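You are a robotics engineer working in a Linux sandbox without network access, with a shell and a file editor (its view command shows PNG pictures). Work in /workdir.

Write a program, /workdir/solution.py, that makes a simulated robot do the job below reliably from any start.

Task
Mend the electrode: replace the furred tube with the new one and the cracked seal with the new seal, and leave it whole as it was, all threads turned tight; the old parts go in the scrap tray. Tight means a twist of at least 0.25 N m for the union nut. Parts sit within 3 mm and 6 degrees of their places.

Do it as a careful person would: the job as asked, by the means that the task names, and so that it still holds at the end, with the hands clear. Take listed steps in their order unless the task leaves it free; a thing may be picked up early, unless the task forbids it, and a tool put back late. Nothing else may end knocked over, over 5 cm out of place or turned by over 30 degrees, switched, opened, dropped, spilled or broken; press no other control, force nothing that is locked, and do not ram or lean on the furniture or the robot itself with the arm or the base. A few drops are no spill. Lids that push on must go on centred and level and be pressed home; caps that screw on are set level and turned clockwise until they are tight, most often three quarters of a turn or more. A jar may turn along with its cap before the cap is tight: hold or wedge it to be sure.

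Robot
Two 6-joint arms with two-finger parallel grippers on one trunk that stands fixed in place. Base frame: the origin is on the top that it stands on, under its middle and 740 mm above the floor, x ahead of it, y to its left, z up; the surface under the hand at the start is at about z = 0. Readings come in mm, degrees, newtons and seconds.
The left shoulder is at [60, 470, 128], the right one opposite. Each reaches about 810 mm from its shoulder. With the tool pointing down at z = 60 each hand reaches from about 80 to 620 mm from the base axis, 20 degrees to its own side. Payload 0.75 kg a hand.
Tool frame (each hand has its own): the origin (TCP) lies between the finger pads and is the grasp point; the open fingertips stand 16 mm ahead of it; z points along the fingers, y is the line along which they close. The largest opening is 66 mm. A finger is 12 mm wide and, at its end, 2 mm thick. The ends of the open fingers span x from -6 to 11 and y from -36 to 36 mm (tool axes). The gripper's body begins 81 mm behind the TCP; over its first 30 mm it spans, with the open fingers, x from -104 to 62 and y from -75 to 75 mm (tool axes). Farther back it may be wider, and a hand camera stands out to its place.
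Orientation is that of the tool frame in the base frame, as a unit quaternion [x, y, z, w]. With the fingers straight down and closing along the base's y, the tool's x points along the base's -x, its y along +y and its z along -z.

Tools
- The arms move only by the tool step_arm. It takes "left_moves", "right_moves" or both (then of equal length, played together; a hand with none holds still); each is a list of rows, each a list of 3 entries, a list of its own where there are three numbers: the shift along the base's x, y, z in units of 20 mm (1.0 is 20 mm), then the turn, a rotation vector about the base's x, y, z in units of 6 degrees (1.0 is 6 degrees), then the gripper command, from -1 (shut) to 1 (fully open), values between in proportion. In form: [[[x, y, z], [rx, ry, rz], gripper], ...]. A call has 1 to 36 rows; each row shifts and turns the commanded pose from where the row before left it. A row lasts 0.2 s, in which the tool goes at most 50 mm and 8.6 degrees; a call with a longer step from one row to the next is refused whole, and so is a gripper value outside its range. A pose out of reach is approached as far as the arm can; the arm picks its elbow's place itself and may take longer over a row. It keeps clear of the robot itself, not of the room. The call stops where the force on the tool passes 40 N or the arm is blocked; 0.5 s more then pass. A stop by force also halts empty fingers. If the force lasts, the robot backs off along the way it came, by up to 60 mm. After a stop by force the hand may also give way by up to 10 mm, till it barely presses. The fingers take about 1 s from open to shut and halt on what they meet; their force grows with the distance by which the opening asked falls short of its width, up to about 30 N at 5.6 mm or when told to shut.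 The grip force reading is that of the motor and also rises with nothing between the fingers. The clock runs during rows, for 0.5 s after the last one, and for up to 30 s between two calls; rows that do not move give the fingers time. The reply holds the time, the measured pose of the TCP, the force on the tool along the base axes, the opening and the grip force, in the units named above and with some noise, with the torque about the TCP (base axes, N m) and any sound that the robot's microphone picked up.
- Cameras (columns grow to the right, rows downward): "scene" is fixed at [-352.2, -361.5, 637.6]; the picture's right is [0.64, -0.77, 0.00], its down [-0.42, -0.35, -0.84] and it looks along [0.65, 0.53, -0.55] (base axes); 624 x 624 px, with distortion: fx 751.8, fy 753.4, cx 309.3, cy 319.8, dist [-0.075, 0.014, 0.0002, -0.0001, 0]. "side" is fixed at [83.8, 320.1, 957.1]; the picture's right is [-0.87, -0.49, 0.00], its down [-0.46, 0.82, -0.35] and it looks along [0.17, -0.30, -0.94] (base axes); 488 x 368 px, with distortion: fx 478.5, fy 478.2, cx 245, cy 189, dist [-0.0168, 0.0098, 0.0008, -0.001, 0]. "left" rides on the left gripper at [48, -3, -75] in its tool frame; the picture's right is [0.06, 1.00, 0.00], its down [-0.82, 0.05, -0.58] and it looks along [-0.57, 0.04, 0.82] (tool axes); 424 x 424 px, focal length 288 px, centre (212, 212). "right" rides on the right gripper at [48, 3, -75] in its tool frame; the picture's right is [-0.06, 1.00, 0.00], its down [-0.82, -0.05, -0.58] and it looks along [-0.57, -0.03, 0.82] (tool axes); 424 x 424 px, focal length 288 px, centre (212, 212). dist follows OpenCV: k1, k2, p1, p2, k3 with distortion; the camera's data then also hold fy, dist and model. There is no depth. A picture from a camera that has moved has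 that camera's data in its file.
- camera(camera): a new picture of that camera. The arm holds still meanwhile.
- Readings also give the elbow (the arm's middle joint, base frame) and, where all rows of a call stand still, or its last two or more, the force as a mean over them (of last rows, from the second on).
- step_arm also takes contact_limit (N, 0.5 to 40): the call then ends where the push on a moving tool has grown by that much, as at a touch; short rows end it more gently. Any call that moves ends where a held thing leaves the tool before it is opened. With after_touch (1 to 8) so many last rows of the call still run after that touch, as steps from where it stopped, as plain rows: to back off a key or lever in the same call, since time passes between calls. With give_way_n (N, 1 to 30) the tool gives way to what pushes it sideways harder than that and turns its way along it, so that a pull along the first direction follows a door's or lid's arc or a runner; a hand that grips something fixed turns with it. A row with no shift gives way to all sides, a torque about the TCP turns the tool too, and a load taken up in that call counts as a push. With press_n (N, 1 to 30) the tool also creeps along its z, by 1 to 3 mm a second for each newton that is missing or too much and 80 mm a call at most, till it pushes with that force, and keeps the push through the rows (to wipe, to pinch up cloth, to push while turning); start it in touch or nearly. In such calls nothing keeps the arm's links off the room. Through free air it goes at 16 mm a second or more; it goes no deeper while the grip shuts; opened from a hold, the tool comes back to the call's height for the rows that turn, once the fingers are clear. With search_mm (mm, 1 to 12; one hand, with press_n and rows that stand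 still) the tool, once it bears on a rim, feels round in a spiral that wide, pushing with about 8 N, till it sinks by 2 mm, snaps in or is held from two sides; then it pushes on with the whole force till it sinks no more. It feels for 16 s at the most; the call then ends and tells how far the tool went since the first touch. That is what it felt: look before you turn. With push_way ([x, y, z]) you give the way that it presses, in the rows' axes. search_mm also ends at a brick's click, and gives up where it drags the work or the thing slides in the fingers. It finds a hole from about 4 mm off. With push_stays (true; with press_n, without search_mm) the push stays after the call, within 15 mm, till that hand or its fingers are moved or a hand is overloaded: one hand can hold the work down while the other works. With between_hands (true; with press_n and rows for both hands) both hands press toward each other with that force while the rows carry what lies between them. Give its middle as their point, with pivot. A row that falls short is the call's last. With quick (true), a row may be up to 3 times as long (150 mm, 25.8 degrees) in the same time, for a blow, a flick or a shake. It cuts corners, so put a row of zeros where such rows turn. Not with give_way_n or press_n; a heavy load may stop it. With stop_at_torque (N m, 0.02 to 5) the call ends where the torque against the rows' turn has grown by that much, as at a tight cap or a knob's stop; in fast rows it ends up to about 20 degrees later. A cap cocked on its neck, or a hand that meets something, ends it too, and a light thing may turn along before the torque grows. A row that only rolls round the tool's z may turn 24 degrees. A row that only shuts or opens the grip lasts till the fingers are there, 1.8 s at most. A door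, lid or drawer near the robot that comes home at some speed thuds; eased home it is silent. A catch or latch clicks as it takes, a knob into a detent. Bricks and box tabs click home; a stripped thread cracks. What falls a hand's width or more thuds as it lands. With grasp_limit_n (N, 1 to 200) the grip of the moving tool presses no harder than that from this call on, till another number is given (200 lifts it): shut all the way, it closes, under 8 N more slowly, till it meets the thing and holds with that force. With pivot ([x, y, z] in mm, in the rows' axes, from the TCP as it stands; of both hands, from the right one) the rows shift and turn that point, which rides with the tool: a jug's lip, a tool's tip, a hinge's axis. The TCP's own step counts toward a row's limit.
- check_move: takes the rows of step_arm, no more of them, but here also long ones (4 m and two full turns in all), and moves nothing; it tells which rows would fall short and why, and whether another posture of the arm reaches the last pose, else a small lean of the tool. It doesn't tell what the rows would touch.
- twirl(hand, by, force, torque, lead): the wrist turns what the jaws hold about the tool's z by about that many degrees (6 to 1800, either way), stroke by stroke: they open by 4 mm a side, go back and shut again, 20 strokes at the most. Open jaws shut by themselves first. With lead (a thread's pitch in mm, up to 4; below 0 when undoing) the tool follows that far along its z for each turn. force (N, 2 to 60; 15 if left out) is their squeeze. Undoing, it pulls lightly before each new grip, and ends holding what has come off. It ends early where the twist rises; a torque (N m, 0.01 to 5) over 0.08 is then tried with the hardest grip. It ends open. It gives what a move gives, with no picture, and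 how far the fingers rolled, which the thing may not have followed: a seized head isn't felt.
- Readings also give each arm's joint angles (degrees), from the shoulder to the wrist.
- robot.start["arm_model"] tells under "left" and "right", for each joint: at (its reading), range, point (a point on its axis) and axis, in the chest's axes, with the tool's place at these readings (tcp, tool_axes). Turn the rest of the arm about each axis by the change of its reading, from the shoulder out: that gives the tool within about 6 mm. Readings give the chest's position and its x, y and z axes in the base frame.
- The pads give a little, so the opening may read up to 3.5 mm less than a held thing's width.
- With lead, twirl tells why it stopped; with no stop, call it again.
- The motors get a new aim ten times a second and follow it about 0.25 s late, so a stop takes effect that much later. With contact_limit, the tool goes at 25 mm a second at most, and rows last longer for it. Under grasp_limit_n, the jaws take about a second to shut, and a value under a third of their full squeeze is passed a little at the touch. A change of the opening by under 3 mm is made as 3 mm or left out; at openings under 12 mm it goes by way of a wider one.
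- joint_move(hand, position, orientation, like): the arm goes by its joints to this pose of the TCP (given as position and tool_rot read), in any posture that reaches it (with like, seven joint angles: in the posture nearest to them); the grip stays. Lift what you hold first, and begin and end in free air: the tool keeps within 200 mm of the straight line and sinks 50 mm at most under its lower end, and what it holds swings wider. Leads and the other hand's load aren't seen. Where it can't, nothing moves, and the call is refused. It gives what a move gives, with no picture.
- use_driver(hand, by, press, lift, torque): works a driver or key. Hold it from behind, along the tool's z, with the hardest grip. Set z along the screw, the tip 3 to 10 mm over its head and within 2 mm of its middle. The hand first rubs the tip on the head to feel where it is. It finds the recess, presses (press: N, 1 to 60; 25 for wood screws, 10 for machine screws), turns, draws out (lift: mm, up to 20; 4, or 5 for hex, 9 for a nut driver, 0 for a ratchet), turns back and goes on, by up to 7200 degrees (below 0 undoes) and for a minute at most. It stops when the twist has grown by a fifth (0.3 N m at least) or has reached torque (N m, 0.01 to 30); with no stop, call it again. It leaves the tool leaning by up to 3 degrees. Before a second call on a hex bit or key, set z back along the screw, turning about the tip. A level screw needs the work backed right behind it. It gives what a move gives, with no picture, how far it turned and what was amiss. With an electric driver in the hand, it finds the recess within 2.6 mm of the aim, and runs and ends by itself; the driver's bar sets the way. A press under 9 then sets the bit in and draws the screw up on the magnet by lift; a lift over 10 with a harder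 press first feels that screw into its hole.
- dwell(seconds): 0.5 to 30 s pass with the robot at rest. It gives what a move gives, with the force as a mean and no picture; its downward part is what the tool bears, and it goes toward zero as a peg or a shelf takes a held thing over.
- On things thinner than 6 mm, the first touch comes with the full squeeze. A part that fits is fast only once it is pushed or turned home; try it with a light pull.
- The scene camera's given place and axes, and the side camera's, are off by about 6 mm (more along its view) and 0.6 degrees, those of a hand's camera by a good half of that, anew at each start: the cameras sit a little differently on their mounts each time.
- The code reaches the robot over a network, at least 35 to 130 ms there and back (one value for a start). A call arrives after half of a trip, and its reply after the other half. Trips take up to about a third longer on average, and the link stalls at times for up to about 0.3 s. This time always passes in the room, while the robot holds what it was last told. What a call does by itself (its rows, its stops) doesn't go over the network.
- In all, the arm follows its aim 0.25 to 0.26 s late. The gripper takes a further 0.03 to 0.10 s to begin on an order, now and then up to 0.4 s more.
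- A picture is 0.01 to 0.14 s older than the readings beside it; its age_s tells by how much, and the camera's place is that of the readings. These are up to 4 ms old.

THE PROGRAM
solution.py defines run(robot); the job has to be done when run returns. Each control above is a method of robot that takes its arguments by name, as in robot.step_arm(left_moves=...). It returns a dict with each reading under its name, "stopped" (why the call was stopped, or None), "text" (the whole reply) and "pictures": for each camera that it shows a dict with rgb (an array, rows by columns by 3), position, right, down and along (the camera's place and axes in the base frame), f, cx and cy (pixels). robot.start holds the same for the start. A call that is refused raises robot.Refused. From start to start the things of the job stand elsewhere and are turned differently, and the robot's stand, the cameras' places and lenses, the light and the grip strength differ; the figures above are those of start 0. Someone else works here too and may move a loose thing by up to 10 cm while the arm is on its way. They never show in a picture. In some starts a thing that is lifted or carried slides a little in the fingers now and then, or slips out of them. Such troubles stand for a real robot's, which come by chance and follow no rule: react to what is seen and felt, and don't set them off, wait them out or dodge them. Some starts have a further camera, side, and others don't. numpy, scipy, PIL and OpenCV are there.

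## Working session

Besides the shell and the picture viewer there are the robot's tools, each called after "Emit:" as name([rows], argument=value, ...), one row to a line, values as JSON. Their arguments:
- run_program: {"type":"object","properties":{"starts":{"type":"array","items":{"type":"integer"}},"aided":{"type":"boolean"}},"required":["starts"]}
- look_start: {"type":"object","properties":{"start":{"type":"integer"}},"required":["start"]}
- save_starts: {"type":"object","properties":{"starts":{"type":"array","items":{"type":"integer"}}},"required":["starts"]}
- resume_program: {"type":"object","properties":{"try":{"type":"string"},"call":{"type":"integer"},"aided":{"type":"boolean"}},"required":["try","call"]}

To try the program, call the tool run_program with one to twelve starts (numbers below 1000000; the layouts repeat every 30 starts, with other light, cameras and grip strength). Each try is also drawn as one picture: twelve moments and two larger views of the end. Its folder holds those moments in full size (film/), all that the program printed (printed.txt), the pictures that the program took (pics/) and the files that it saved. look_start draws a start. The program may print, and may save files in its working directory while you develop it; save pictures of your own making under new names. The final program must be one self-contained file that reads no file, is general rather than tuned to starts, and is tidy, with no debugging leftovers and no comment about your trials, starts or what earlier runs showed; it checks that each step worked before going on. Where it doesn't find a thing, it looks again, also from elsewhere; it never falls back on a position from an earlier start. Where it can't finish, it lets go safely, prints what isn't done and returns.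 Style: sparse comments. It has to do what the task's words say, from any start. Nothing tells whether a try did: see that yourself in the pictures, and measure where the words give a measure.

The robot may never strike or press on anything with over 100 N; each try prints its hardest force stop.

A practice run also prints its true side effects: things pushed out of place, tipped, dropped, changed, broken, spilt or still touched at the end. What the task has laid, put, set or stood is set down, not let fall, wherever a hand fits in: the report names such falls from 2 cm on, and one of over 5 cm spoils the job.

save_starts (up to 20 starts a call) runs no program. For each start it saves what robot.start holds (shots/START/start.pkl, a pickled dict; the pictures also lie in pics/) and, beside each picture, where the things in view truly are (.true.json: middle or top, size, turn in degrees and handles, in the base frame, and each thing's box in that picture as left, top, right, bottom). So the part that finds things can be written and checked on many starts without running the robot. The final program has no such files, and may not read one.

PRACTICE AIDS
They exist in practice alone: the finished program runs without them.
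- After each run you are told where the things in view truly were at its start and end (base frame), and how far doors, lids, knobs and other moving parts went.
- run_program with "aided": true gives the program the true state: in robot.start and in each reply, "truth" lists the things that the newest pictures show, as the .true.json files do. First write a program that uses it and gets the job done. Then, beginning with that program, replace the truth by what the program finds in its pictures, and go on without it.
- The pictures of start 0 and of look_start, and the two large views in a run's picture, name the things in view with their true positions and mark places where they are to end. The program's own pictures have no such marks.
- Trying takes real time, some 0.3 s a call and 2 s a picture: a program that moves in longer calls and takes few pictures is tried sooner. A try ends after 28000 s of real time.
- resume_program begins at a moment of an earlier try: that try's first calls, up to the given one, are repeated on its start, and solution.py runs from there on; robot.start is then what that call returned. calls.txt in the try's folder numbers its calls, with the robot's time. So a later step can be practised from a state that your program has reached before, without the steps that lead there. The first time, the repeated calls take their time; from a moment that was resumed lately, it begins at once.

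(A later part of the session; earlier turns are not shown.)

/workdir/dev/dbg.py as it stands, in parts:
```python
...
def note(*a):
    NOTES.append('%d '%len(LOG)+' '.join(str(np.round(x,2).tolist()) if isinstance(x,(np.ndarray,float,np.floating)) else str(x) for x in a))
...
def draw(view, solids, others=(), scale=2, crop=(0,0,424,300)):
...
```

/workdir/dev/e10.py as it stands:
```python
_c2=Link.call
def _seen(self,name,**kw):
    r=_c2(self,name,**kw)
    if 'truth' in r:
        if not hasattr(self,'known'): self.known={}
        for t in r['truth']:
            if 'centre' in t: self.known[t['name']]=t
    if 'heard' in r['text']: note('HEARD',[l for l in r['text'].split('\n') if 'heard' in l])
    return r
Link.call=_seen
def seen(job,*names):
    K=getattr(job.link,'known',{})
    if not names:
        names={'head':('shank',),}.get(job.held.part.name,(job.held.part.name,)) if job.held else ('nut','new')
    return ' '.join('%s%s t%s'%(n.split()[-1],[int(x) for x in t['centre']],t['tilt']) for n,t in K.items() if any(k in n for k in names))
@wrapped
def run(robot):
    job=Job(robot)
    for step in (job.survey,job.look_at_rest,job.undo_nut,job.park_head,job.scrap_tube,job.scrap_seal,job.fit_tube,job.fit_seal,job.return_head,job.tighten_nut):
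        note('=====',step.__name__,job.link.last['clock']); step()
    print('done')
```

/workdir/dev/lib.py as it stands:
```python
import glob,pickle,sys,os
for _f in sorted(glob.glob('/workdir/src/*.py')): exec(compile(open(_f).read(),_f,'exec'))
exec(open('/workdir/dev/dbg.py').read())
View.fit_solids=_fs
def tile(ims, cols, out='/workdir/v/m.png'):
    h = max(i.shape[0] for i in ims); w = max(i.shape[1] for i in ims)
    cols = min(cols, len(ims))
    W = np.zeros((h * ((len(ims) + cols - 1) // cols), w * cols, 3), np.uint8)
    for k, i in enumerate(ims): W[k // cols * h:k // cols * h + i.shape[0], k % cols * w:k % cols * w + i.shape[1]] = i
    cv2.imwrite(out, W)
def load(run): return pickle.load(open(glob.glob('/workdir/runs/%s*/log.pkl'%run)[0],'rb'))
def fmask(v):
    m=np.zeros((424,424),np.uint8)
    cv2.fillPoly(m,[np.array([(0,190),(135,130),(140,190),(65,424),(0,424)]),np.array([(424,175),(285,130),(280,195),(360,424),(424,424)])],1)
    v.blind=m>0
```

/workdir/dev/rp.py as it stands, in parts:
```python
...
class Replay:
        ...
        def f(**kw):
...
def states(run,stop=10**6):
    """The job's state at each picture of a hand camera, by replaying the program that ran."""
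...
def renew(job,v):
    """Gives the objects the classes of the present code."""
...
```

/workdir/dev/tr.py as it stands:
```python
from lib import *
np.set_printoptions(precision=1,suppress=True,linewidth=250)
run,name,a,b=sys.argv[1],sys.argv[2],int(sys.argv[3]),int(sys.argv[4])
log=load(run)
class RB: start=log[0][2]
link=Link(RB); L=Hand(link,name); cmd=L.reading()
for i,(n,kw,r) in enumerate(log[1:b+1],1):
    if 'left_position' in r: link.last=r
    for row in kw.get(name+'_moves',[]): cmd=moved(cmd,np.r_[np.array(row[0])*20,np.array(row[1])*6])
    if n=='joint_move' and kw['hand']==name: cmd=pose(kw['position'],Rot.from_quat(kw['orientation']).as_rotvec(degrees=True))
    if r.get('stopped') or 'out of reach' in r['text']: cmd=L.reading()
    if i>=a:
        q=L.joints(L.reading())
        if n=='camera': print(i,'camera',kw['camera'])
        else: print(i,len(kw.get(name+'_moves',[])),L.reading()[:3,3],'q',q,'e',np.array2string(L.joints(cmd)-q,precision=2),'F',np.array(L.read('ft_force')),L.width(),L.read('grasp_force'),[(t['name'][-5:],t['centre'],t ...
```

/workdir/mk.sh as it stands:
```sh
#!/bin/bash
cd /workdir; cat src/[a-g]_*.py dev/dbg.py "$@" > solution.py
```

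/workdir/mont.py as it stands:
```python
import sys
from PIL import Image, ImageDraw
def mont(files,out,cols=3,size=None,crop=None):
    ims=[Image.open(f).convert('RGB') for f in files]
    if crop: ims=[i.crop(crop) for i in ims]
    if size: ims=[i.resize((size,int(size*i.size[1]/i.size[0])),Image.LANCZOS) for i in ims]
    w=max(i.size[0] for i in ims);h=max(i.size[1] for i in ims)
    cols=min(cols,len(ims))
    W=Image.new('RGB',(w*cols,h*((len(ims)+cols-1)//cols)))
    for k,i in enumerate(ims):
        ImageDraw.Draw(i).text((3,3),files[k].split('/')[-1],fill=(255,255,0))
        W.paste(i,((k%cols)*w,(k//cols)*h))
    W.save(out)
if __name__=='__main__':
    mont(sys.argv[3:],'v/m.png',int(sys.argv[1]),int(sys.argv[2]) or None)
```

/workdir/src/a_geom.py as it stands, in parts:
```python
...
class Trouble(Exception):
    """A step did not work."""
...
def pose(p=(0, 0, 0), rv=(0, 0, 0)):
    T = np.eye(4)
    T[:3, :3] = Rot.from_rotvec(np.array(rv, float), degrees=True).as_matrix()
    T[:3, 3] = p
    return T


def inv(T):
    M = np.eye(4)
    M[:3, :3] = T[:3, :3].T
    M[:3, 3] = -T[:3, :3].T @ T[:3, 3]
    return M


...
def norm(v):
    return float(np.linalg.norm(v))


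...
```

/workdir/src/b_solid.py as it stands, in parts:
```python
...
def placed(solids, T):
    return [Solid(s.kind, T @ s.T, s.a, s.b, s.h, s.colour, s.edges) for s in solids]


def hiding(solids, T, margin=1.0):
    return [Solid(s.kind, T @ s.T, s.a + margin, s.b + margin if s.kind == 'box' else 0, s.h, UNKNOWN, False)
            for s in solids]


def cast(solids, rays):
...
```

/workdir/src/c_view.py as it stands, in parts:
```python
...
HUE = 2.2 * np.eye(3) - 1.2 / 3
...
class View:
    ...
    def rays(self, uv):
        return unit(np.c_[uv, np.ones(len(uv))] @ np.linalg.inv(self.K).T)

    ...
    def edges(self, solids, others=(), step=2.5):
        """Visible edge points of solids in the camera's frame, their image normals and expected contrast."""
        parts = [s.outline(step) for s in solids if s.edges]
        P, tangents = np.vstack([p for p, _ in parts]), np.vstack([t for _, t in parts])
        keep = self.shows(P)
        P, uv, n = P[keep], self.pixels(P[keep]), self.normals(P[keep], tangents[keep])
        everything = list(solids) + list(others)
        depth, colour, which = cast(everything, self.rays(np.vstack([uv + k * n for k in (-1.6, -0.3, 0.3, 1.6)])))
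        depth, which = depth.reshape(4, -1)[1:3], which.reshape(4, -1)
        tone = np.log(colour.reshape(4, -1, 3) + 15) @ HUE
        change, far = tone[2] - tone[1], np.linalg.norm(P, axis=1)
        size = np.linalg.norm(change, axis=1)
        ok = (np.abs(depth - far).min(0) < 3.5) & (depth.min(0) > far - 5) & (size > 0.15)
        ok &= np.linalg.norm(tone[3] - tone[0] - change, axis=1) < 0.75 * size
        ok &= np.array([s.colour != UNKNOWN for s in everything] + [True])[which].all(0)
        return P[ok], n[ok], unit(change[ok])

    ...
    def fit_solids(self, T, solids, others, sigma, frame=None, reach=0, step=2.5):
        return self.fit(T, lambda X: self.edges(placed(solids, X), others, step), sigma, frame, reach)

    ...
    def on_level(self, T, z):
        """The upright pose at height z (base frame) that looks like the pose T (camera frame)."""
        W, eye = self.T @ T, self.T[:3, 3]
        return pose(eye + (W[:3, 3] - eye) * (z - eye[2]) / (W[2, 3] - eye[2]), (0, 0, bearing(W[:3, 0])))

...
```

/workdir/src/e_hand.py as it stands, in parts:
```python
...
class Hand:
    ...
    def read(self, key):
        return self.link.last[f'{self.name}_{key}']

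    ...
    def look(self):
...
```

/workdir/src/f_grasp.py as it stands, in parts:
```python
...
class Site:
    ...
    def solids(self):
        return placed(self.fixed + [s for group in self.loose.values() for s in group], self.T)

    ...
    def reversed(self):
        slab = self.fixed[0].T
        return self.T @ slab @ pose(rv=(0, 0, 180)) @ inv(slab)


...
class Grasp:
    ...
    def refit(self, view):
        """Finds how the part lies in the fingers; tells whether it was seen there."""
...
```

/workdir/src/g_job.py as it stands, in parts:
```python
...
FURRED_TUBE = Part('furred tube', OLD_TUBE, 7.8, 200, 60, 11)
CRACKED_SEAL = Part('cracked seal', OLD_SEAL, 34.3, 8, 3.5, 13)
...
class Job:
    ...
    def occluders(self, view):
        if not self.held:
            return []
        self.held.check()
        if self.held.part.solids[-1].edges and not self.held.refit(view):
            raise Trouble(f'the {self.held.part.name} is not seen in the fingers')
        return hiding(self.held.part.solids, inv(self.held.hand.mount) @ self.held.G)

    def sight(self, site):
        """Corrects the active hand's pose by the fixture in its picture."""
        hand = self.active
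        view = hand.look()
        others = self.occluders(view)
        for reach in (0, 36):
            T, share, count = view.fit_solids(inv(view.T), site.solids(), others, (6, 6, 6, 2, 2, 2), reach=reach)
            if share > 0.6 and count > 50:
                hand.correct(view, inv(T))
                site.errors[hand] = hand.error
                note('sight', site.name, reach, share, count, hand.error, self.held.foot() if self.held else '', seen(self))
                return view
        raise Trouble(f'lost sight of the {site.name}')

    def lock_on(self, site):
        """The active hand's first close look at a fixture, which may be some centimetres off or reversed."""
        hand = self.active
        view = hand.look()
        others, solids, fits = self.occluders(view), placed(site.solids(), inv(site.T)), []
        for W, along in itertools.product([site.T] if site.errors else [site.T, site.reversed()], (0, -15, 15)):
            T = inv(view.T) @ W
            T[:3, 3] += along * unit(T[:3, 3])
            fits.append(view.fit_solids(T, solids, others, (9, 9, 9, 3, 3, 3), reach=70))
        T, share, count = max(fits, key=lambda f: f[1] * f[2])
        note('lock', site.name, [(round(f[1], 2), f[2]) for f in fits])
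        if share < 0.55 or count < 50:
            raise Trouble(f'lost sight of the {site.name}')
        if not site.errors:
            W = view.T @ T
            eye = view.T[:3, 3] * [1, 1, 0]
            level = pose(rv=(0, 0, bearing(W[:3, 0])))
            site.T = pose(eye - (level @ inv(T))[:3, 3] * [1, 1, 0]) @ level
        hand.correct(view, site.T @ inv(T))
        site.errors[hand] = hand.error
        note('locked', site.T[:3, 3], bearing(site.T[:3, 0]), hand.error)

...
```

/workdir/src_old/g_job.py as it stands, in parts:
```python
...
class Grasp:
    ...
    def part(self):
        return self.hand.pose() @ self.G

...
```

View /workdir/v/m.png

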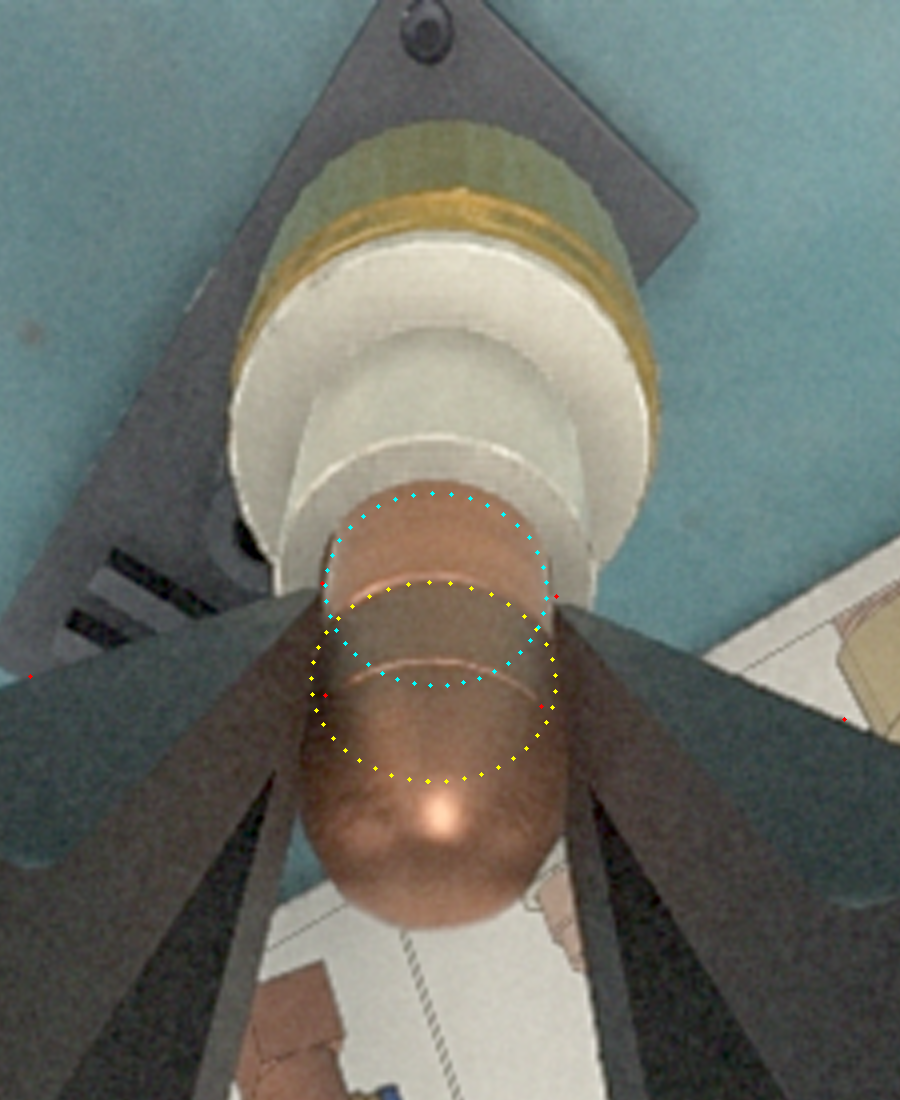

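```bash
cd /workdir; python - <<'E'
import re
p='src/c_view.py'; s=open(p).read()
old=s[s.index("        depth, colour, which = cast(everything"):s.index("        ok &= np.linalg.norm(tone[3]")]
new='''        across = np.vstack([uv + k * n for k in (-1.6, -0.3, 0.3, 1.6, 0)])
        depth, colour, which = cast(everything, self.rays(across))
        depth, which = depth.reshape(5, -1), which.reshape(5, -1)
        tone = np.log(colour.reshape(5, -1, 3) + 15) @ HUE
        change = tone[2] - tone[1]
        size = np.linalg.norm(change, axis=1)
        ok = (depth[4] > np.linalg.norm(P, axis=1) - 1.5) & (size > 0.15)
'''
s=s.replace(old,new); open(p,'w').write(s)
E
cd dev; python tr.py 020_start0 left 99 107 cracked | cut -c1-300
cat > t2.py <<'E'
from rp import *
import time
ims=[]
for run,ks in (('020_start11',(11,18,63)),('020_start0',(11,18,99))):
  S,ns=states(run)
  for k in ks:
    if k not in S: print(list(S)); continue
    job,v=renew(*S[k]); hand=job.active
    site=job.rest if k in (11,63) else job.holder
    others=job.occluders(v); solids=placed(site.solids(),inv(site.T))
    t=time.time(); fits=[]
    T,sh,c=v.fit_solids(inv(v.T)@site.T,solids,others,(9,9,9,3,3,3),reach=70); fits.append((T,sh,c))
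    W=v.on_level(T,0)
    for tilt in ((0,0,0),(3,0,0),(-3,0,0),(0,3,0),(0,-3,0)):
        fits.append(v.fit_solids(inv(v.T)@W@pose(rv=tilt),solids,others,(9,9,9,3,3,3),reach=0))
    print(run,k,[(round(f[1],2),f[2]) for f in fits],time.time()-t)
    T=max(fits,key=lambda f:f[1]*f[2])[0]
    ims.append(draw(v,placed(solids,T),others,crop=(50,0,370,250)))
tile(ims,2)
E
python t2.py 2>&1 | grep -v '^ \|Trace\|old.Tr'
```

```text
99 camera left
100 3 [216.1 105.1  95.8] q [ 66.7   5.  110.7   0.3  52.4  -0.9] e [ 0.04 -0.11  0.28  0.3  -0.51  0.2 ] F [-0.2 -0.9  6.3] 50.0 0.1 [(' seal', [210.0, 100.0, 85.0], 0)]  
101 1 [214.8 106.1  95.5] q [ 66.7   5.1 110.5   0.6  53.1  -0.9] e [ 0.01 -0.92 -0.31  0.12 -0.23 -0.04] F [-4.   5.8 -4.4] 50.0 0.0 [(' seal', [210.0, 100.0, 85.0], 0)]  
102 1 [214.8 106.1  95.7] q [ 66.7   5.1 110.5   0.6  53.2  -0.9] e [ 0.   -0.78 -0.48 -0.03 -0.27 -0.  ] F [-1.9  4.1 -2.6] 50.0 0.1 [(' seal', [210.0, 100.0, 85.0], 0)]  
103 3 [214.9 105.6  96. ] q [ 66.7   5.1 110.5   0.6  53.1  -0.9] e [ 0.   -0.76 -0.47 -0.07 -0.14  0.02] F [-2.6  2.9  2. ] 34.9 4.9 [(' seal', [211.0, 100.0, 85.0], 0)]  
104 4 [216.1 103.5 112.7] q [ 66.7   4.2 108.2   0.4  56.2  -0.9] e [-0.1  -2.29 -0.64  0.15  0.18  0.01] F [ 0.3 -1.3 -7.3] 34.2 7.9 [(' seal', [212.0, 99.0, 101.0], 9)]  
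105 3 [216.9 101.9 154.7] q [ 66.7   2.  102.5   0.4  64.1  -1. ] e [ 0.03 -2.06 -0.43 -0.07 -0.3   0.22] F [-0.2 -1.7 -8.3] 34.2 8.3 [(' seal', [212.0, 98.0, 143.0], 9)]  
106 7 [288.1 -10.2 201.4] q [64.4 19.2 71.8  0.5 66.4 -0.6] e [-0.08 -0.04 -0.95 -0.21 -0.14  0.32] F [-8.3 12.4 -5.1] 34.2 7.9 [(' seal', [285.0, -17.0, 191.0], 20)]  
107 camera left

020_start11 11 [(0.99, 288), (0.98, 290), (0.98, 287), (0.98, 288), (0.98, 290), (0.99, 289)] 0.3350074291229248
020_start11 18 [(0.54, 91), (0.99, 178), (0.99, 177), (0.59, 116), (0.7, 158), (0.62, 120)] 0.6745858192443848
020_start11 63 [(0.93, 76), (0.91, 75), (0.92, 76), (0.9, 74), (0.9, 73), (0.9, 114)] 0.2684290409088135

020_start0 11 [(0.94, 301), (0.93, 298), (0.93, 299), (0.94, 302), (0.92, 300), (0.95, 299)] 0.32790565490722656
020_start0 18 [(0.96, 215), (0.96, 215), (0.96, 215), (0.66, 151), (0.59, 122), (0.73, 171)] 0.6818718910217285
020_start0 99 [(0.74, 238), (0.73, 234), (0.41, 130), (0.38, 120), (0.44, 154), (0.34, 107)] 0.5208652019500732
```

View /workdir/v/m.png

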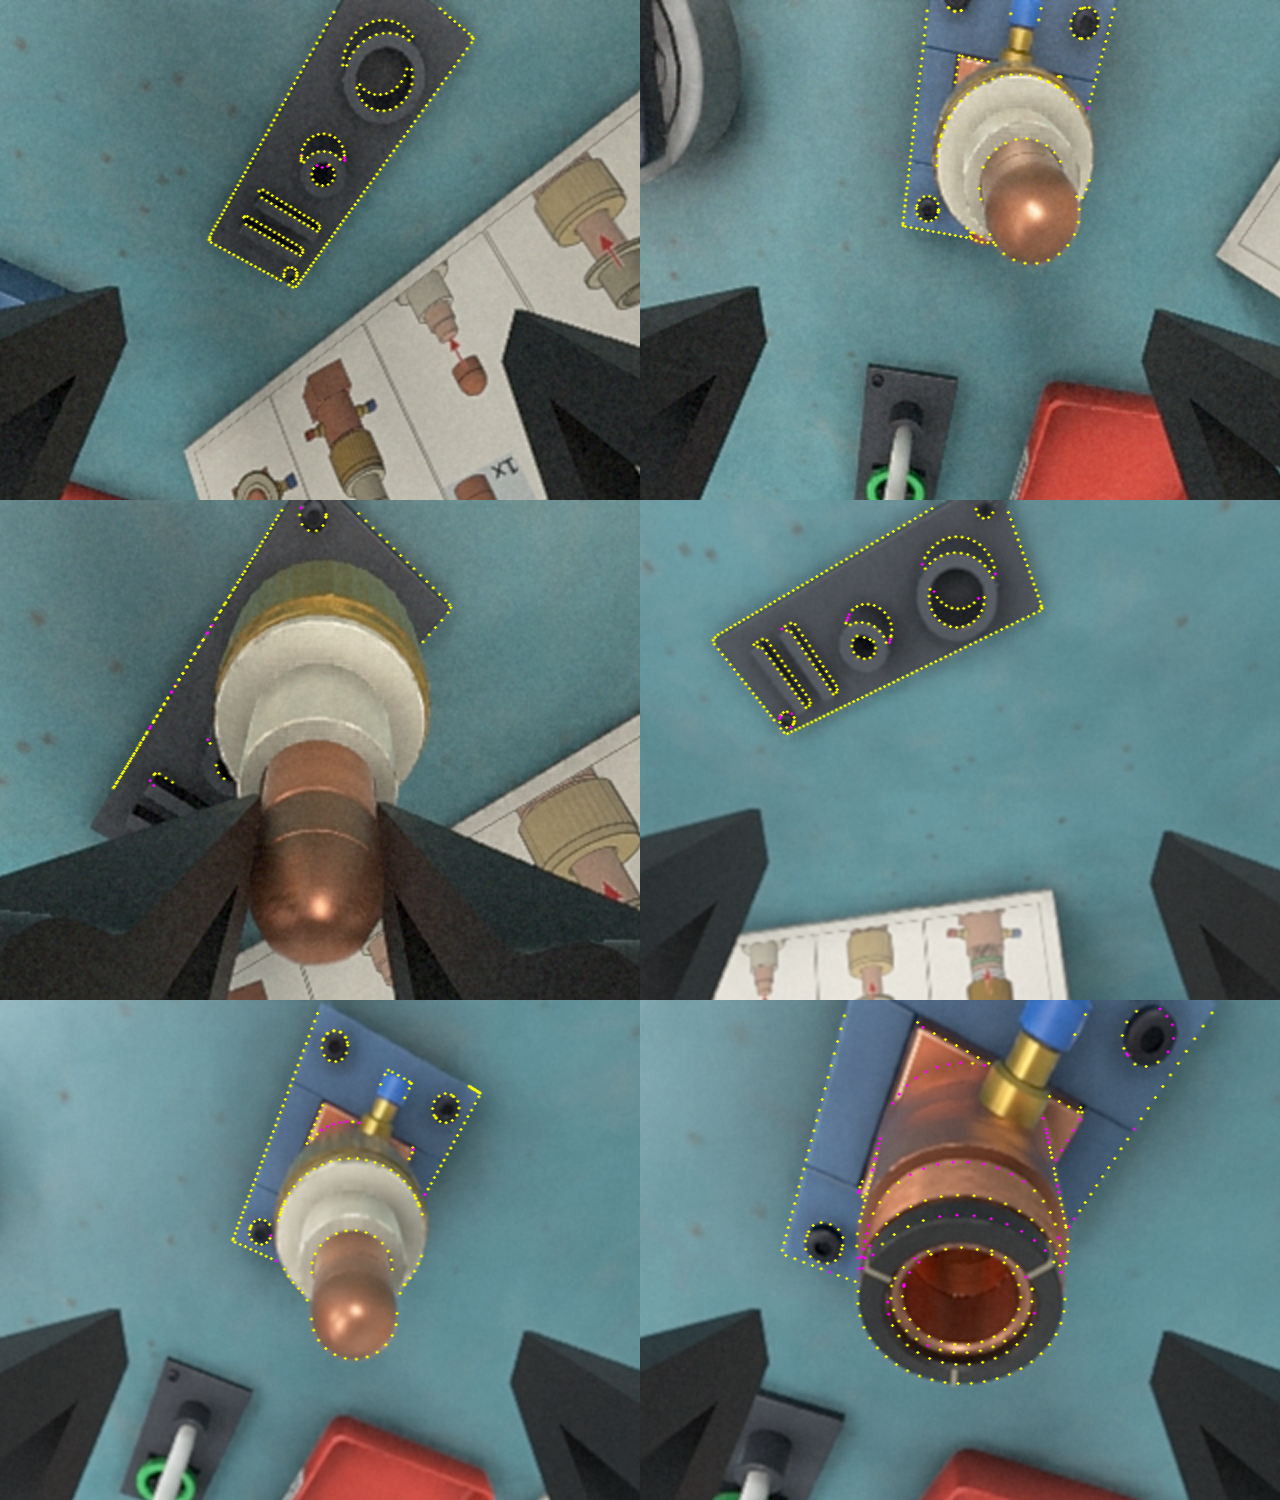

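```bash
cd /workdir; python - <<'E'
p='src/g_job.py'; s=open(p).read()
old=s[s.index("    def lock_on(self, site):"):s.index("        note('lock', site.name")]
new='''    def lock_on(self, site):
        """The active hand's first close look at a fixture, which may be some centimetres off or reversed."""
        hand = self.active
        view = hand.look()
        others, solids, fits = self.occluders(view), placed(site.solids(), inv(site.T)), []
        loosely = (9, 9, 9, 3, 3, 3)
        for W in [site.T] if site.errors else [site.T, site.reversed()]:
            fits.append(view.fit_solids(inv(view.T) @ W, solids, others, loosely, reach=70))
            W = view.on_level(fits[-1][0], 0)
            for tilt in ((0, 0, 0), (3, 0, 0), (-3, 0, 0), (0, 3, 0), (0, -3, 0)):
                fits.append(view.fit_solids(inv(view.T) @ W @ pose(rv=tilt), solids, others, loosely, reach=12))
        T, share, count = max(fits, key=lambda f: f[1] * f[2])
'''
s=s.replace(old,new)
s=s.replace("if share > 0.6 and count > 50:\n                hand.correct","if share > 0.6 and count > 30:\n                hand.correct")
s=s.replace('''        if self.held.part.solids[-1].edges and not self.held.refit(view):
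            raise Trouble(f'the {self.held.part.name} is not seen in the fingers')
        return hiding(self.held.part.solids, inv(self.held.hand.mount) @ self.held.G)
''','''        scrap = self.held.part in (FURRED_TUBE, CRACKED_SEAL)
        if not scrap and not self.held.refit(view):
            raise Trouble(f'the {self.held.part.name} is not seen in the fingers')
        return hiding(self.held.part.solids, inv(self.held.hand.mount) @ self.held.G, 4 if scrap else 1)
''')
open(p,'w').write(s)
E
./mk.sh dev/e10.py
```

```text
(no output)
```

Emit:
run_program(starts=[0,11], aided=true)

```text
start 0: the program ran to its end; ended at 409 s after 327 calls; force stops 1, the hardest at 40 N; side effects: el nut is still touched; el guard is still touched; el tip is still touched; picture: runs/021_start0/film.png
truly, at the start (base frame, mm): new tube middle [190.0, -62.0, 49.0], turned -90.0 degrees; new seal middle [190.0, -112.0, 17.0], turned -90.0 degrees; electrode shank middle [210.0, 100.0, 113.0], turned -90.0 degrees; spatter guard middle [210.0, 100.0, 122.0], turned -90.0 degrees; union nut middle [210.0, 100.0, 91.0], turned -90.0 degrees; electrode tip middle [210.0, 100.0, 162.0], turned -90.0 degrees; scrap tray top [320.0, -100.0, 4.0], turned -90.0 degrees; electrode holder middle [210.0, 100.0, 43.0], turned -90.0 degrees; scrap tray middle [320.0, -100.0, 13.0], turned -90.0 degrees; leaflet middle [540.0, 79.0, 133.0], turned -103.0 degrees
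truly, at the end (base frame, mm): new tube middle [213.0, 98.0, 84.0], turned -82.0 degrees; new seal middle [213.0, 98.0, 86.0], turned -80.0 degrees; electrode shank middle [214.0, 97.0, 114.0], turned -90.0 degrees; spatter guard middle [215.0, 97.0, 123.0], turned -135.0 degrees; union nut middle [213.0, 98.0, 92.0], turned -130.0 degrees; electrode tip middle [216.0, 96.0, 163.0], turned -90.0 degrees; furred tube middle [338.0, -96.0, 8.0], turned 22.0 degrees; cracked seal middle [306.0, -82.0, 7.0], turned -85.0 degrees; scrap tray top [322.0, -107.0, 4.0], turned -89.0 degrees; electrode holder middle [211.0, 99.0, 44.0], turned -90.0 degrees; scrap tray middle [322.0, -107.0, 13.0], turned -89.0 degrees; leaflet middle [540.0, 79.0, 133.0], turned -103.0 degrees
link.last['clock']); step()
                                                        ~~~~^^
  File "solution.py", line 1024, in tighten_nut
    hand.roll(a, rate=6)
    ~~~~~~~~~^^^^^^^^^^^
  File "solution.py", line 524, in roll
    return self.play([row] * n, **options)
           ~~~~~~~~~^^^^^^^^^^^^^^^^^^^^^^
  File "solution.py", line 539, in play
    raise Trouble(reply['stopped'] or 'a place is out of reach')
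<run_path>.Trouble: stopped in row 2 (left hand): the force on the tool passed its limit at 40 N (the readings are from after the stop); the commanded pose is now the measured one

start 11: the program ran to its end; ended at 215 s after 149 calls; force stops 0; side effects: el tube is still touched; picture: runs/021_start11/film.png
truly, at the start (base frame, mm): new tube middle [140.0, -162.0, 49.0], turned -90.0 degrees; new seal middle [140.0, -212.0, 17.0], turned -90.0 degrees; electrode shank middle [160.0, 0.0, 113.0], turned -90.0 degrees; spatter guard middle [160.0, 0.0, 122.0], turned -90.0 degrees; union nut middle [160.0, 0.0, 91.0], turned -90.0 degrees; electrode tip middle [160.0, 0.0, 162.0], turned -90.0 degrees; scrap tray top [270.0, -200.0, 4.0], turned -90.0 degrees; scrap tray middle [270.0, -200.0, 13.0], turned -90.0 degrees; leaflet middle [418.0, 144.0, 133.0], turned -102.0 degrees; electrode holder middle [160.0, 0.0, 43.0], turned -90.0 degrees
truly, at the end (base frame, mm): new tube middle [160.0, 1.0, 108.0], turned -88.0 degrees; new seal middle [140.0, -212.0, 17.0], turned -90.0 degrees; electrode shank middle [251.0, 232.0, 53.0], turned -64.0 degrees; spatter guard middle [251.0, 232.0, 62.0], turned 80.0 degrees; union nut middle [251.0, 232.0, 31.0], turned 81.0 degrees; electrode tip middle [251.0, 232.0, 102.0], turned -64.0 degrees; furred tube middle [286.0, -191.0, 8.0], turned -21.0 degrees; cracked seal middle [255.0, -216.0, 11.0], turned -119.0 degrees; scrap tray top [273.0, -196.0, 4.0], turned -90.0 degrees; electrode holder middle [160.0, 0.0, 43.0], turned -90.0 degrees; scrap tray middle [273.0, -196.0, 13.0], turned -90.0 degrees; leaflet middle [418.0, 144.0, 133.0], turned -102.0 degrees
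last):
  File "solution.py", line 1242, in run
    try: f(robot)
         ~^^^^^^^
  File "solution.py", line 1266, in run
    note('=====',step.__name__,job.link.last['clock']); step()
                                                        ~~~~^^
  File "solution.py", line 1179, in fit_tube
    self.insert(holder, 70, TUBE_SEAT, 4)
    ~~~~~~~~~~~^^^^^^^^^^^^^^^^^^^^^^^^^^
  File "solution.py", line 964, in insert
    self.sight(site)
    ~~~~~~~~~~^^^^^^
  File "solution.py", line 833, in sight
    raise Trouble(f'lost sight of the {site.name}')
<run_path>.Trouble: lost sight of the holder
```

```bash
cd /workdir; for s in 0 11; do grep -v '^ ' runs/021_start$s/notes.txt | sed -n '/== scrap_seal/,$p' | cut -c1-200; echo; done
```

```text
95 ===== scrap_seal 144.2
100 sight holder 0 0.82 311 [-1.51, -3.51, 3.28, -1.94, -0.95, -0.16]  tube[190, -62, 49] t0 seal[190, -112, 17] t0 nut[300, 331, 31] t0
102 sight holder 0 0.74 238 [-1.27, -3.59, 3.35, -1.81, -1.03, -0.12]  tube[190, -62, 49] t0 seal[190, -112, 17] t0 nut[300, 331, 31] t0
105 take cracked seal [0.81, 0.4, -0.21, -0.28, -0.56, 0.22]
107 took 34.9 7.5 [-0.59, 0.6, -0.81, -0.29, -0.55, 0.32] tube[190, -62, 49] t0 seal[190, -112, 17] t0 nut[300, 331, 31] t0
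111 tray 0.76 [326.73, -103.26, 0.0] tray[323, -106, 13] t0
113 laid 34.6 [313.76, -79.71, 11.59] tray[324, -109, 12] t0 tube[337, -101, 8] t90 seal[311, -83, 15] t1
116 ===== fit_tube 172.2
121 lock stand [(0.96, 192), (0.95, 187), (0.95, 187), (0.95, 190), (0.64, 148), (0.95, 190), (0.57, 131), (0.57, 130), (0.56, 130), (0.56, 128), (0.58, 134), (0.58, 134)]
121 locked [192.37, -60.05, 0.0] 0.71 [-2.31, -4.33, 1.76, -2.42, -0.19, -0.11]
125 sight stand 0 0.95 187 [-2.32, -4.2, 1.98, -2.31, -0.17, -0.15]  tube[190, -62, 49] t0 seal[190, -112, 17] t0 nut[300, 331, 31] t0
127 sight stand 0 0.95 168 [-2.84, -4.68, 2.18, -2.34, -0.2, -0.14]  tube[190, -62, 49] t0 seal[190, -112, 17] t0 nut[300, 331, 31] t0
129 take new tube [-0.55, 0.23, 0.68, 0.05, 0.12, 0.26]
132 took 7.6 20.7 [-0.97, 0.01, 0.17, -0.05, 0.19, 0.26] tube[191, -62, 49] t0 seal[190, -112, 17] t0 nut[300, 331, 31] t0
137 held 1 0.86 [0.34, -0.13, -1.48, 0.08, -0.59, -0.0]
137 sight holder 0 0.89 254 [-1.48, -3.08, 1.61, -2.3, -1.03, -0.25] [212.85, 101.11, 108.26] tube[210, 99, 149] t1
139 held 1 0.77 [0.04, -0.02, -0.4, -0.01, -0.24, -0.0]
139 sight holder 0 0.82 238 [-1.58, -2.85, 1.3, -2.53, -1.07, -0.21] [214.06, 101.42, 93.65] tube[212, 98, 134] t1
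141 held 1 0.94 [0.05, 0.01, -0.2, -0.0, -0.14, 0.0]
141 sight holder 0 0.8 210 [-1.26, -3.24, 1.17, -2.32, -0.95, -0.28] [214.14, 101.57, 69.98] tube[212, 98, 110] t2
152 held 1 0.94 [0.09, 0.15, -0.15, -0.15, -0.01, -0.0]
152 sight holder 0 0.81 216 [-1.08, -3.26, 1.39, -2.43, -0.92, -0.26] [212.72, 102.78, 70.78] tube[211, 99, 111] t2
153 lower [0.84, -1.0, 65.61] 0.03 [4.8, -9.5, 3.2] tube[212, 98, 106] t1
154 lower [1.23, -1.62, 60.46] 0.48 [2.6, -6.5, 2.8] tube[212, 97, 101] t1
155 lower [1.2, -1.41, 59.07] 0.44 [0.9, 0.3, 9.6] tube[212, 98, 100] t1
156 lower [1.1, -1.21, 57.87] 0.44 [0.3, -2.2, 9.0] tube[211, 98, 99] t2
157 lower [0.65, -0.58, 52.1] 0.09 [0.2, -1.0, 5.2] tube[211, 98, 93] t2
158 lower [0.54, -0.8, 48.41] 0.03 [0.0, 0.2, 6.6] tube[211, 98, 89] t2
159 lower [0.48, -0.76, 44.58] 0.23 [1.6, -3.0, 5.6] tube[211, 98, 85] t3
160 lower [0.83, -1.22, 41.86] 0.48 [-1.3, 3.9, 8.8] tube[211, 98, 83] t3
161 lower [0.83, -1.42, 41.86] 0.48 [0.2, 2.7, 13.1] tube[211, 98, 83] t3
162 lower [0.83, -1.42, 41.76] 0.48 [-0.7, 0.5, 12.3] tube[211, 98, 82] t3
167 sight holder 0 0.85 251 [-1.35, -2.77, 1.99, -2.49, -1.02, -0.31]  tube[210, 100, 83] t0 seal[190, -112, 17] t0 nut[300, 331, 31] t0
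167 spot new tube 1.0 89 [0.07, 0.28, 42.67] 1.17 tube[210, 100, 83] t0 seal[190, -112, 17] t0 nut[300, 331, 31] t0
167 ===== fit_seal 223.9
171 sight stand 0 0.87 60 [-2.55, -4.27, 3.6, -2.7, -0.51, -0.2]  tube[210, 100, 83] t0 seal[190, -112, 17] t0 nut[300, 331, 31] t0
171 spot new seal 0.87 140 [0.71, -50.56, 13.35] 1.31 tube[210, 100, 83] t0 seal[190, -112, 17] t0 nut[300, 331, 31] t0
173 sight stand 0 1.0 38 [-2.67, -4.57, 4.68, -2.52, -0.55, -0.06]  tube[210, 100, 83] t0 seal[190, -112, 17] t0 nut[300, 331, 31] t0
176 take new seal [-0.52, 0.88, -0.99, 0.16, -0.0, 0.05]
178 took 36.0 8.9 [-0.42, 0.78, -0.49, 0.16, -0.0, 0.05] tube[210, 100, 83] t0 seal[190, -112, 17] t0 nut[300, 331, 31] t0
182 held 20 0.58 [-0.32, 0.13, 1.35, -0.19, -0.73, -0.0]
182 sight holder 0 0.85 189 [-1.63, -3.35, 3.09, -2.07, -1.23, -0.03] [214.79, 103.16, 143.25] seal[212, 103, 148] t2
185 held 20 0.58 [-0.15, 0.05, 0.24, -0.01, -0.24, 0.0]
185 sight holder 0 0.85 190 [-1.37, -3.39, 3.14, -2.03, -1.25, -0.06] [214.63, 101.5, 132.4] seal[211, 101, 137] t2
187 held 20 0.5 [-0.69, -0.03, 1.2, 0.07, -1.39, -0.0]
187 sight holder 0 0.75 161 [-0.84, -4.38, 3.13, -1.27, -0.84, 0.08] [215.27, 100.74, 84.96] seal[211, 101, 90] t2
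197 held 20 0.47 [-0.44, -0.16, -0.03, 0.53, -2.53, -0.01]
197 sight holder 0 0.75 163 [-1.06, -4.32, 3.1, -1.23, -0.89, 0.06] [213.18, 101.19, 88.55] seal[209, 102, 94] t3
198 lower [1.69, -0.42, 83.96] 0.16 [-4.3, 10.6, -1.1] seal[211, 102, 89] t5
199 lower [1.8, -1.33, 83.26] 0.35 [1.2, -3.2, 5.4] seal[211, 101, 89] t3
200 lower [1.67, -1.77, 82.46] 0.41 [1.5, -4.6, 7.1] seal[211, 101, 88] t2
205 sight holder 0 0.81 152 [-1.05, -4.11, 2.61, -1.75, -0.86, -0.13]  tube[210, 100, 83] t0 seal[210, 100, 85] t0 nut[300, 331, 31] t0
205 spot new seal 0.85 82 [0.37, -0.93, 81.0] 1.95 tube[210, 100, 83] t0 seal[210, 100, 85] t0 nut[300, 331, 31] t0
205 ===== return_head 264.3
210 sight rest 0 0.84 247 [0.05, -1.76, 1.56, -0.94, -1.7, -0.04]  tube[210, 100, 83] t0 seal[210, 100, 85] t0 nut[300, 331, 31] t0
210 spot head 0.97 123 [-0.09, -1.07, 5.96] 0.87 tube[210, 100, 83] t0 seal[210, 100, 85] t0 nut[300, 331, 31] t0
212 sight rest 0 0.87 207 [0.17, -1.92, 1.05, -1.22, -1.72, -0.07]  tube[210, 100, 83] t0 seal[210, 100, 85] t0 nut[300, 331, 31] t0
216 take head [0.52, -0.34, 0.21, -0.26, -0.0, -0.13]
219 took 19.4 29.9 [0.55, -0.55, 0.31, -0.3, -0.11, -0.01] tube[210, 100, 83] t0 seal[210, 100, 85] t0 nut[300, 331, 31] t0
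223 held 1 0.91 [-0.56, -0.05, 0.16, -0.16, -0.59, 0.0]
223 sight holder 0 0.81 69 [-2.13, -3.45, 3.43, -1.83, -1.19, 0.16] [209.93, 108.25, 140.39] shank[208, 107, 187] t0
228 held 1 0.92 [0.03, 0.03, 0.02, -0.03, 0.02, 0.0]
228 sight holder 0 0.88 70 [-1.91, -1.71, 4.43, -2.05, -1.21, 0.27] [214.15, 103.78, 131.16] shank[213, 101, 176] t1
236 held 1 0.91 [-0.02, -0.01, -0.04, 0.01, -0.02, -0.0]
236 sight holder 0 0.87 68 [-2.24, -1.1, 4.98, -2.32, -1.22, 0.51] [213.58, 102.81, 131.56] shank[212, 99, 176] t0
237 lower [-1.1, 1.56, 121.37] 0.61 [0.5, 0.5, 1.1] shank[211, 100, 166] t1
238 lower [-1.1, 2.06, 112.47] 0.61 [2.5, -6.8, 0.4] shank[211, 100, 157] t1
239 lower [-0.89, 1.8, 104.96] 0.35 [0.9, -2.0, 0.3] shank[211, 100, 150] t1
240 lower [0.46, 2.57, 94.86] 0.53 [1.0, 0.1, 0.3] shank[212, 100, 139] t1
241 lower [-0.06, 1.92, 89.17] 0.58 [-0.2, -1.1, 1.0] shank[212, 100, 134] t1
243 held 1 0.91 [-0.02, -0.02, 0.14, 0.03, 0.02, -0.0]
243 sight holder 0 0.84 72 [-2.16, -1.88, 2.74, -2.52, -1.47, -0.04] [213.62, 102.52, 86.69] shank[212, 100, 133] t1
245 held 1 0.91 [0.04, 0.03, -0.05, -0.04, 0.03, 0.0]
245 sight holder 0 0.79 66 [-2.0, -1.36, 3.09, -2.75, -1.31, -0.13] [213.68, 102.46, 92.28] shank[212, 99, 139] t1
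246 lower [0.25, 0.56, 87.29] 0.21 [0.8, -1.9, 0.1] shank[212, 99, 134] t1
247 lower [-0.45, 0.82, 82.68] 0.09 [-0.2, 0.1, 1.2] shank[211, 100, 129] t1
248 lower [-0.33, 1.31, 76.79] 0.58 [0.8, -0.5, 1.5] shank[211, 100, 123] t1
249 lower [-0.49, 1.61, 72.19] 0.5 [2.1, -6.1, 2.4] shank[211, 100, 119] t1
250 lower [-0.59, 0.99, 68.29] 0.21 [0.0, -3.4, 2.3] shank[211, 99, 115] t1
251 lower [0.67, -0.68, 66.98] 0.27 [-2.0, 2.0, 8.4] shank[211, 99, 113] t2
252 lower [0.67, -0.68, 66.98] 0.27 [-3.5, 7.8, 3.5] shank[211, 99, 113] t2
253 lower [0.67, -0.78, 66.98] 0.27 [-3.8, 7.4, 2.7] shank[211, 99, 113] t2
256 ===== tighten_nut 314.9
260 sight holder 0 0.97 212 [-1.12, -2.45, 1.35, -2.38, -0.86, -0.17]  tube[210, 100, 83] t0 seal[210, 100, 85] t0 nut[210, 100, 98] t0
263 sight holder 0 0.86 191 [-1.22, -3.39, 1.78, -2.45, -0.91, -0.15]  tube[210, 100, 83] t0 seal[210, 100, 85] t0 nut[210, 100, 98] t0
271 stroke False -159.1 [0.3, -0.14, 0.07] tube[210, 100, 83] t0 seal[210, 100, 85] t0 nut[210, 100, 96] t0
275 stroke False -159.1 [0.4, -0.16, 0.01] tube[210, 100, 83] t0 seal[210, 100, 85] t0 nut[210, 100, 94] t0
279 stroke False -159.3 [0.4, -0.04, 0.03] tube[210, 101, 83] t0 seal[210, 101, 85] t0 nut[210, 101, 92] t0
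283 150 150.7 0.08 [] tube[211, 100, 83] t0 seal[211, 100, 85] t0 nut[211, 100, 92] t0
284 140 140.3 0.09 [] tube[211, 100, 83] t0 seal[211, 100, 85] t0 nut[211, 100, 92] t0
285 130 129.6 0.09 [] tube[210, 100, 83] t0 seal[211, 100, 85] t0 nut[211, 100, 92] t0
286 120 120.2 0.08 [] tube[211, 100, 83] t0 seal[211, 100, 85] t0 nut[211, 100, 92] t0
287 110 110.0 0.13 [] tube[211, 100, 83] t1 seal[211, 100, 85] t1 nut[211, 100, 92] t1
288 100 100.0 0.08 [] tube[211, 100, 83] t1 seal[211, 100, 85] t1 nut[211, 100, 92] t1
289 90 90.0 0.11 [] tube[211, 99, 83] t1 seal[211, 99, 85] t1 nut[211, 99, 92] t1
290 80 80.1 0.09 [] tube[211, 99, 83] t1 seal[211, 99, 85] t1 nut[211, 99, 92] t1
291 70 69.9 0.12 [] tube[211, 99, 83] t1 seal[211, 99, 85] t1 nut[211, 99, 92] t1
292 60 60.1 0.09 [] tube[211, 99, 83] t1 seal[211, 99, 85] t1 nut[211, 99, 92] t1
293 50 49.8 0.1 [] tube[211, 99, 83] t1 seal[211, 99, 85] t1 nut[211, 99, 92] t1
294 40 40.0 0.08 [] tube[211, 99, 83] t1 seal[211, 99, 85] t1 nut[211, 99, 92] t1
295 30 29.9 0.05 [] tube[211, 99, 83] t1 seal[211, 99, 85] t1 nut[211, 99, 92] t1
296 20 20.1 0.11 [] tube[211, 99, 83] t1 seal[211, 99, 85] t1 nut[211, 99, 92] t1
297 10 10.0 0.07 [] tube[211, 99, 83] t1 seal[211, 99, 85] t1 nut[211, 99, 92] t1
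298 0 -0.1 0.06 [] tube[211, 99, 83] t1 seal[211, 99, 85] t1 nut[211, 99, 92] t1
299 -10 -10.1 0.08 [] tube[211, 99, 83] t1 seal[211, 99, 85] t1 nut[211, 99, 92] t1
300 -20 -19.9 0.1 [] tube[211, 99, 83] t1 seal[211, 99, 85] t1 nut[211, 99, 91] t1
301 -30 -30.2 0.04 [] tube[211, 99, 83] t0 seal[211, 99, 85] t0 nut[211, 99, 91] t0
302 -40 -39.7 0.07 [] tube[210, 99, 83] t0 seal[211, 99, 85] t0 nut[211, 99, 91] t0
303 -50 -49.9 0.06 [] tube[210, 99, 83] t0 seal[211, 99, 85] t0 nut[211, 99, 91] t0
304 -60 -60.3 0.13 [] tube[210, 100, 83] t0 seal[211, 99, 85] t0 nut[211, 99, 91] t0
305 -70 -69.7 0.07 [] tube[210, 100, 83] t0 seal[211, 100, 85] t0 nut[211, 100, 91] t0
306 -80 -80.0 0.06 [] tube[210, 99, 83] t0 seal[211, 99, 85] t0 nut[211, 99, 91] t0
307 -90 -90.2 0.04 [] tube[210, 100, 83] t0 seal[210, 99, 85] t0 nut[210, 99, 91] t0
308 -100 -100.0 0.06 [] tube[210, 100, 83] t0 seal[210, 100, 85] t0 nut[210, 100, 91] t0
309 -110 -109.8 0.11 [] tube[210, 100, 83] t0 seal[210, 100, 85] t0 nut[210, 100, 91] t0
310 -120 -120.2 0.07 [] tube[210, 100, 83] t0 seal[210, 100, 85] t0 nut[210, 100, 91] t0
311 -130 -130.3 0.02 [] tube[210, 100, 83] t0 seal[210, 100, 85] t0 nut[210, 100, 91] t0
312 -140 -139.5 0.11 [] tube[210, 100, 83] t0 seal[210, 100, 85] t0 nut[210, 100, 91] t0
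313 -150 -149.8 0.14 [] tube[210, 100, 83] t0 seal[210, 100, 85] t0 nut[210, 100, 91] t0
314 -160 -159.2 0.35 [] tube[210, 100, 83] t0 seal[210, 100, 85] t0 nut[210, 100, 91] t0
314 stroke False -159.2 [-0.42, -0.05, 0.35] tube[210, 100, 83] t0 seal[210, 100, 85] t0 nut[210, 100, 91] t0
318 150 152.0 0.43 [] tube[210, 100, 83] t0 seal[210, 100, 85] t0 nut[210, 100, 90] t0
319 140 140.6 0.58 [] tube[210, 100, 83] t0 seal[210, 100, 85] t0 nut[210, 100, 90] t0
320 130 129.8 0.57 [] tube[210, 101, 83] t1 seal[210, 101, 85] t1 nut[210, 101, 91] t1
321 120 118.3 0.12 [] tube[211, 102, 83] t1 seal[211, 101, 86] t1 nut[211, 102, 91] t1
322 110 109.5 -0.05 [] tube[211, 102, 83] t2 seal[211, 102, 86] t2 nut[211, 102, 91] t2
323 100 100.9 0.29 [] tube[212, 102, 83] t2 seal[212, 102, 86] t2 nut[212, 102, 91] t2
324 90 91.5 0.58 [] tube[213, 100, 83] t2 seal[213, 100, 86] t2 nut[213, 100, 91] t2
325 80 78.3 0.05 [] tube[213, 99, 84] t3 seal[213, 99, 86] t3 nut[213, 99, 92] t3
326 70 69.4 -0.02 [] tube[213, 98, 84] t3 seal[213, 98, 86] t3 nut[213, 97, 92] t3
327 STOP step_arm stopped in row 2 (left hand): the force on the tool passed its limit at 40 N (the readings are from after the stop); the commanded pose is now the measured one
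327 Traceback (most recent call last):
<run_path>.Trouble: stopped in row 2 (left hand): the force on the tool passed its limit at 40 N (the readings are from after the stop); the commanded pose is now the measured one


105 ===== scrap_seal 157.3
110 sight holder 0 0.64 256 [-2.15, -3.47, -0.86, -0.98, 0.76, 4.27]  tube[140, -162, 49] t0 seal[140, -212, 17] t0 nut[251, 232, 31] t0
112 sight holder 0 0.63 231 [-1.67, -3.69, -1.01, -0.96, 0.79, 4.25]  tube[140, -162, 49] t0 seal[140, -212, 17] t0 nut[251, 232, 31] t0
114 take cracked seal [-0.4, -0.52, -0.48, -0.1, -0.03, -0.1]
116 took 33.9 8.4 [-0.26, -1.9, -1.26, -0.43, -0.17, -0.01] tube[140, -162, 49] t0 seal[140, -212, 17] t0 nut[251, 232, 31] t0
120 tray 0.72 [267.49, -194.41, 0.0] tray[273, -196, 13] t0
122 laid 33.9 [255.26, -218.72, 10.15] tray[273, -196, 12] t0 tube[286, -191, 8] t90 seal[257, -218, 14] t10
125 ===== fit_tube 186.7
129 lock stand [(0.99, 179), (0.99, 179), (0.99, 179), (0.99, 179), (0.93, 195), (0.99, 179), (0.46, 44), (0.34, 37), (0.33, 54), (0.38, 37), (0.4, 40), (0.68, 88)]
129 locked [138.39, -158.72, 0.0] 2.86 [-1.68, -2.5, -2.01, 0.02, 0.75, 4.26]
132 sight stand 0 0.99 170 [-1.33, -0.95, -1.48, -0.42, 1.0, 4.24]  tube[140, -162, 49] t0 seal[140, -212, 17] t0 nut[251, 232, 31] t0
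134 sight stand 0 0.95 168 [-0.76, -0.9, -1.15, -0.54, 0.88, 3.95]  tube[140, -162, 49] t0 seal[140, -212, 17] t0 nut[251, 232, 31] t0
135 take new tube [-0.69, -0.94, -0.74, -0.09, -0.07, 0.12]
138 took 7.8 22.3 [-1.17, -1.36, -1.74, -0.17, -0.14, 0.28] tube[141, -162, 49] t1 seal[140, -212, 17] t0 nut[251, 232, 31] t0
143 held 20 0.59 [0.79, 0.66, -2.19, -0.71, 0.34, 0.0]
143 sight holder 0 0.69 202 [-1.74, -3.42, -0.44, -0.91, 1.06, 4.48] [156.49, 1.38, 101.96] tube[160, 2, 143] t1
147 held 20 0.55 [-0.12, -0.05, 0.51, 0.04, 0.04, -0.0]
147 sight holder 0 0.7 199 [-1.67, -3.59, -0.74, -0.96, 0.97, 4.5] [157.29, 0.56, 93.34] tube[160, 1, 135] t1
149 held 1 0.84 [-0.06, -0.01, -0.3, 0.06, -0.18, 0.0]
149 Traceback (most recent call last):
<run_path>.Trouble: lost sight of the holder
```

```bash
cd /workdir; d=runs/021_start11; e=runs/021_start0; python mont.py 2 700 $(ls $d/fit_0110* | tail -1) $(ls $d/fit_0143* | tail -1) $(ls $d/fit_0149* | sed -n 2p) $(ls $d/fit_0147* | sed -n 1p) $(ls $e/fit_0197* | sed -n 1p) $(ls $e/fit_0236* | tail -1)
```

```text
(no output)
```

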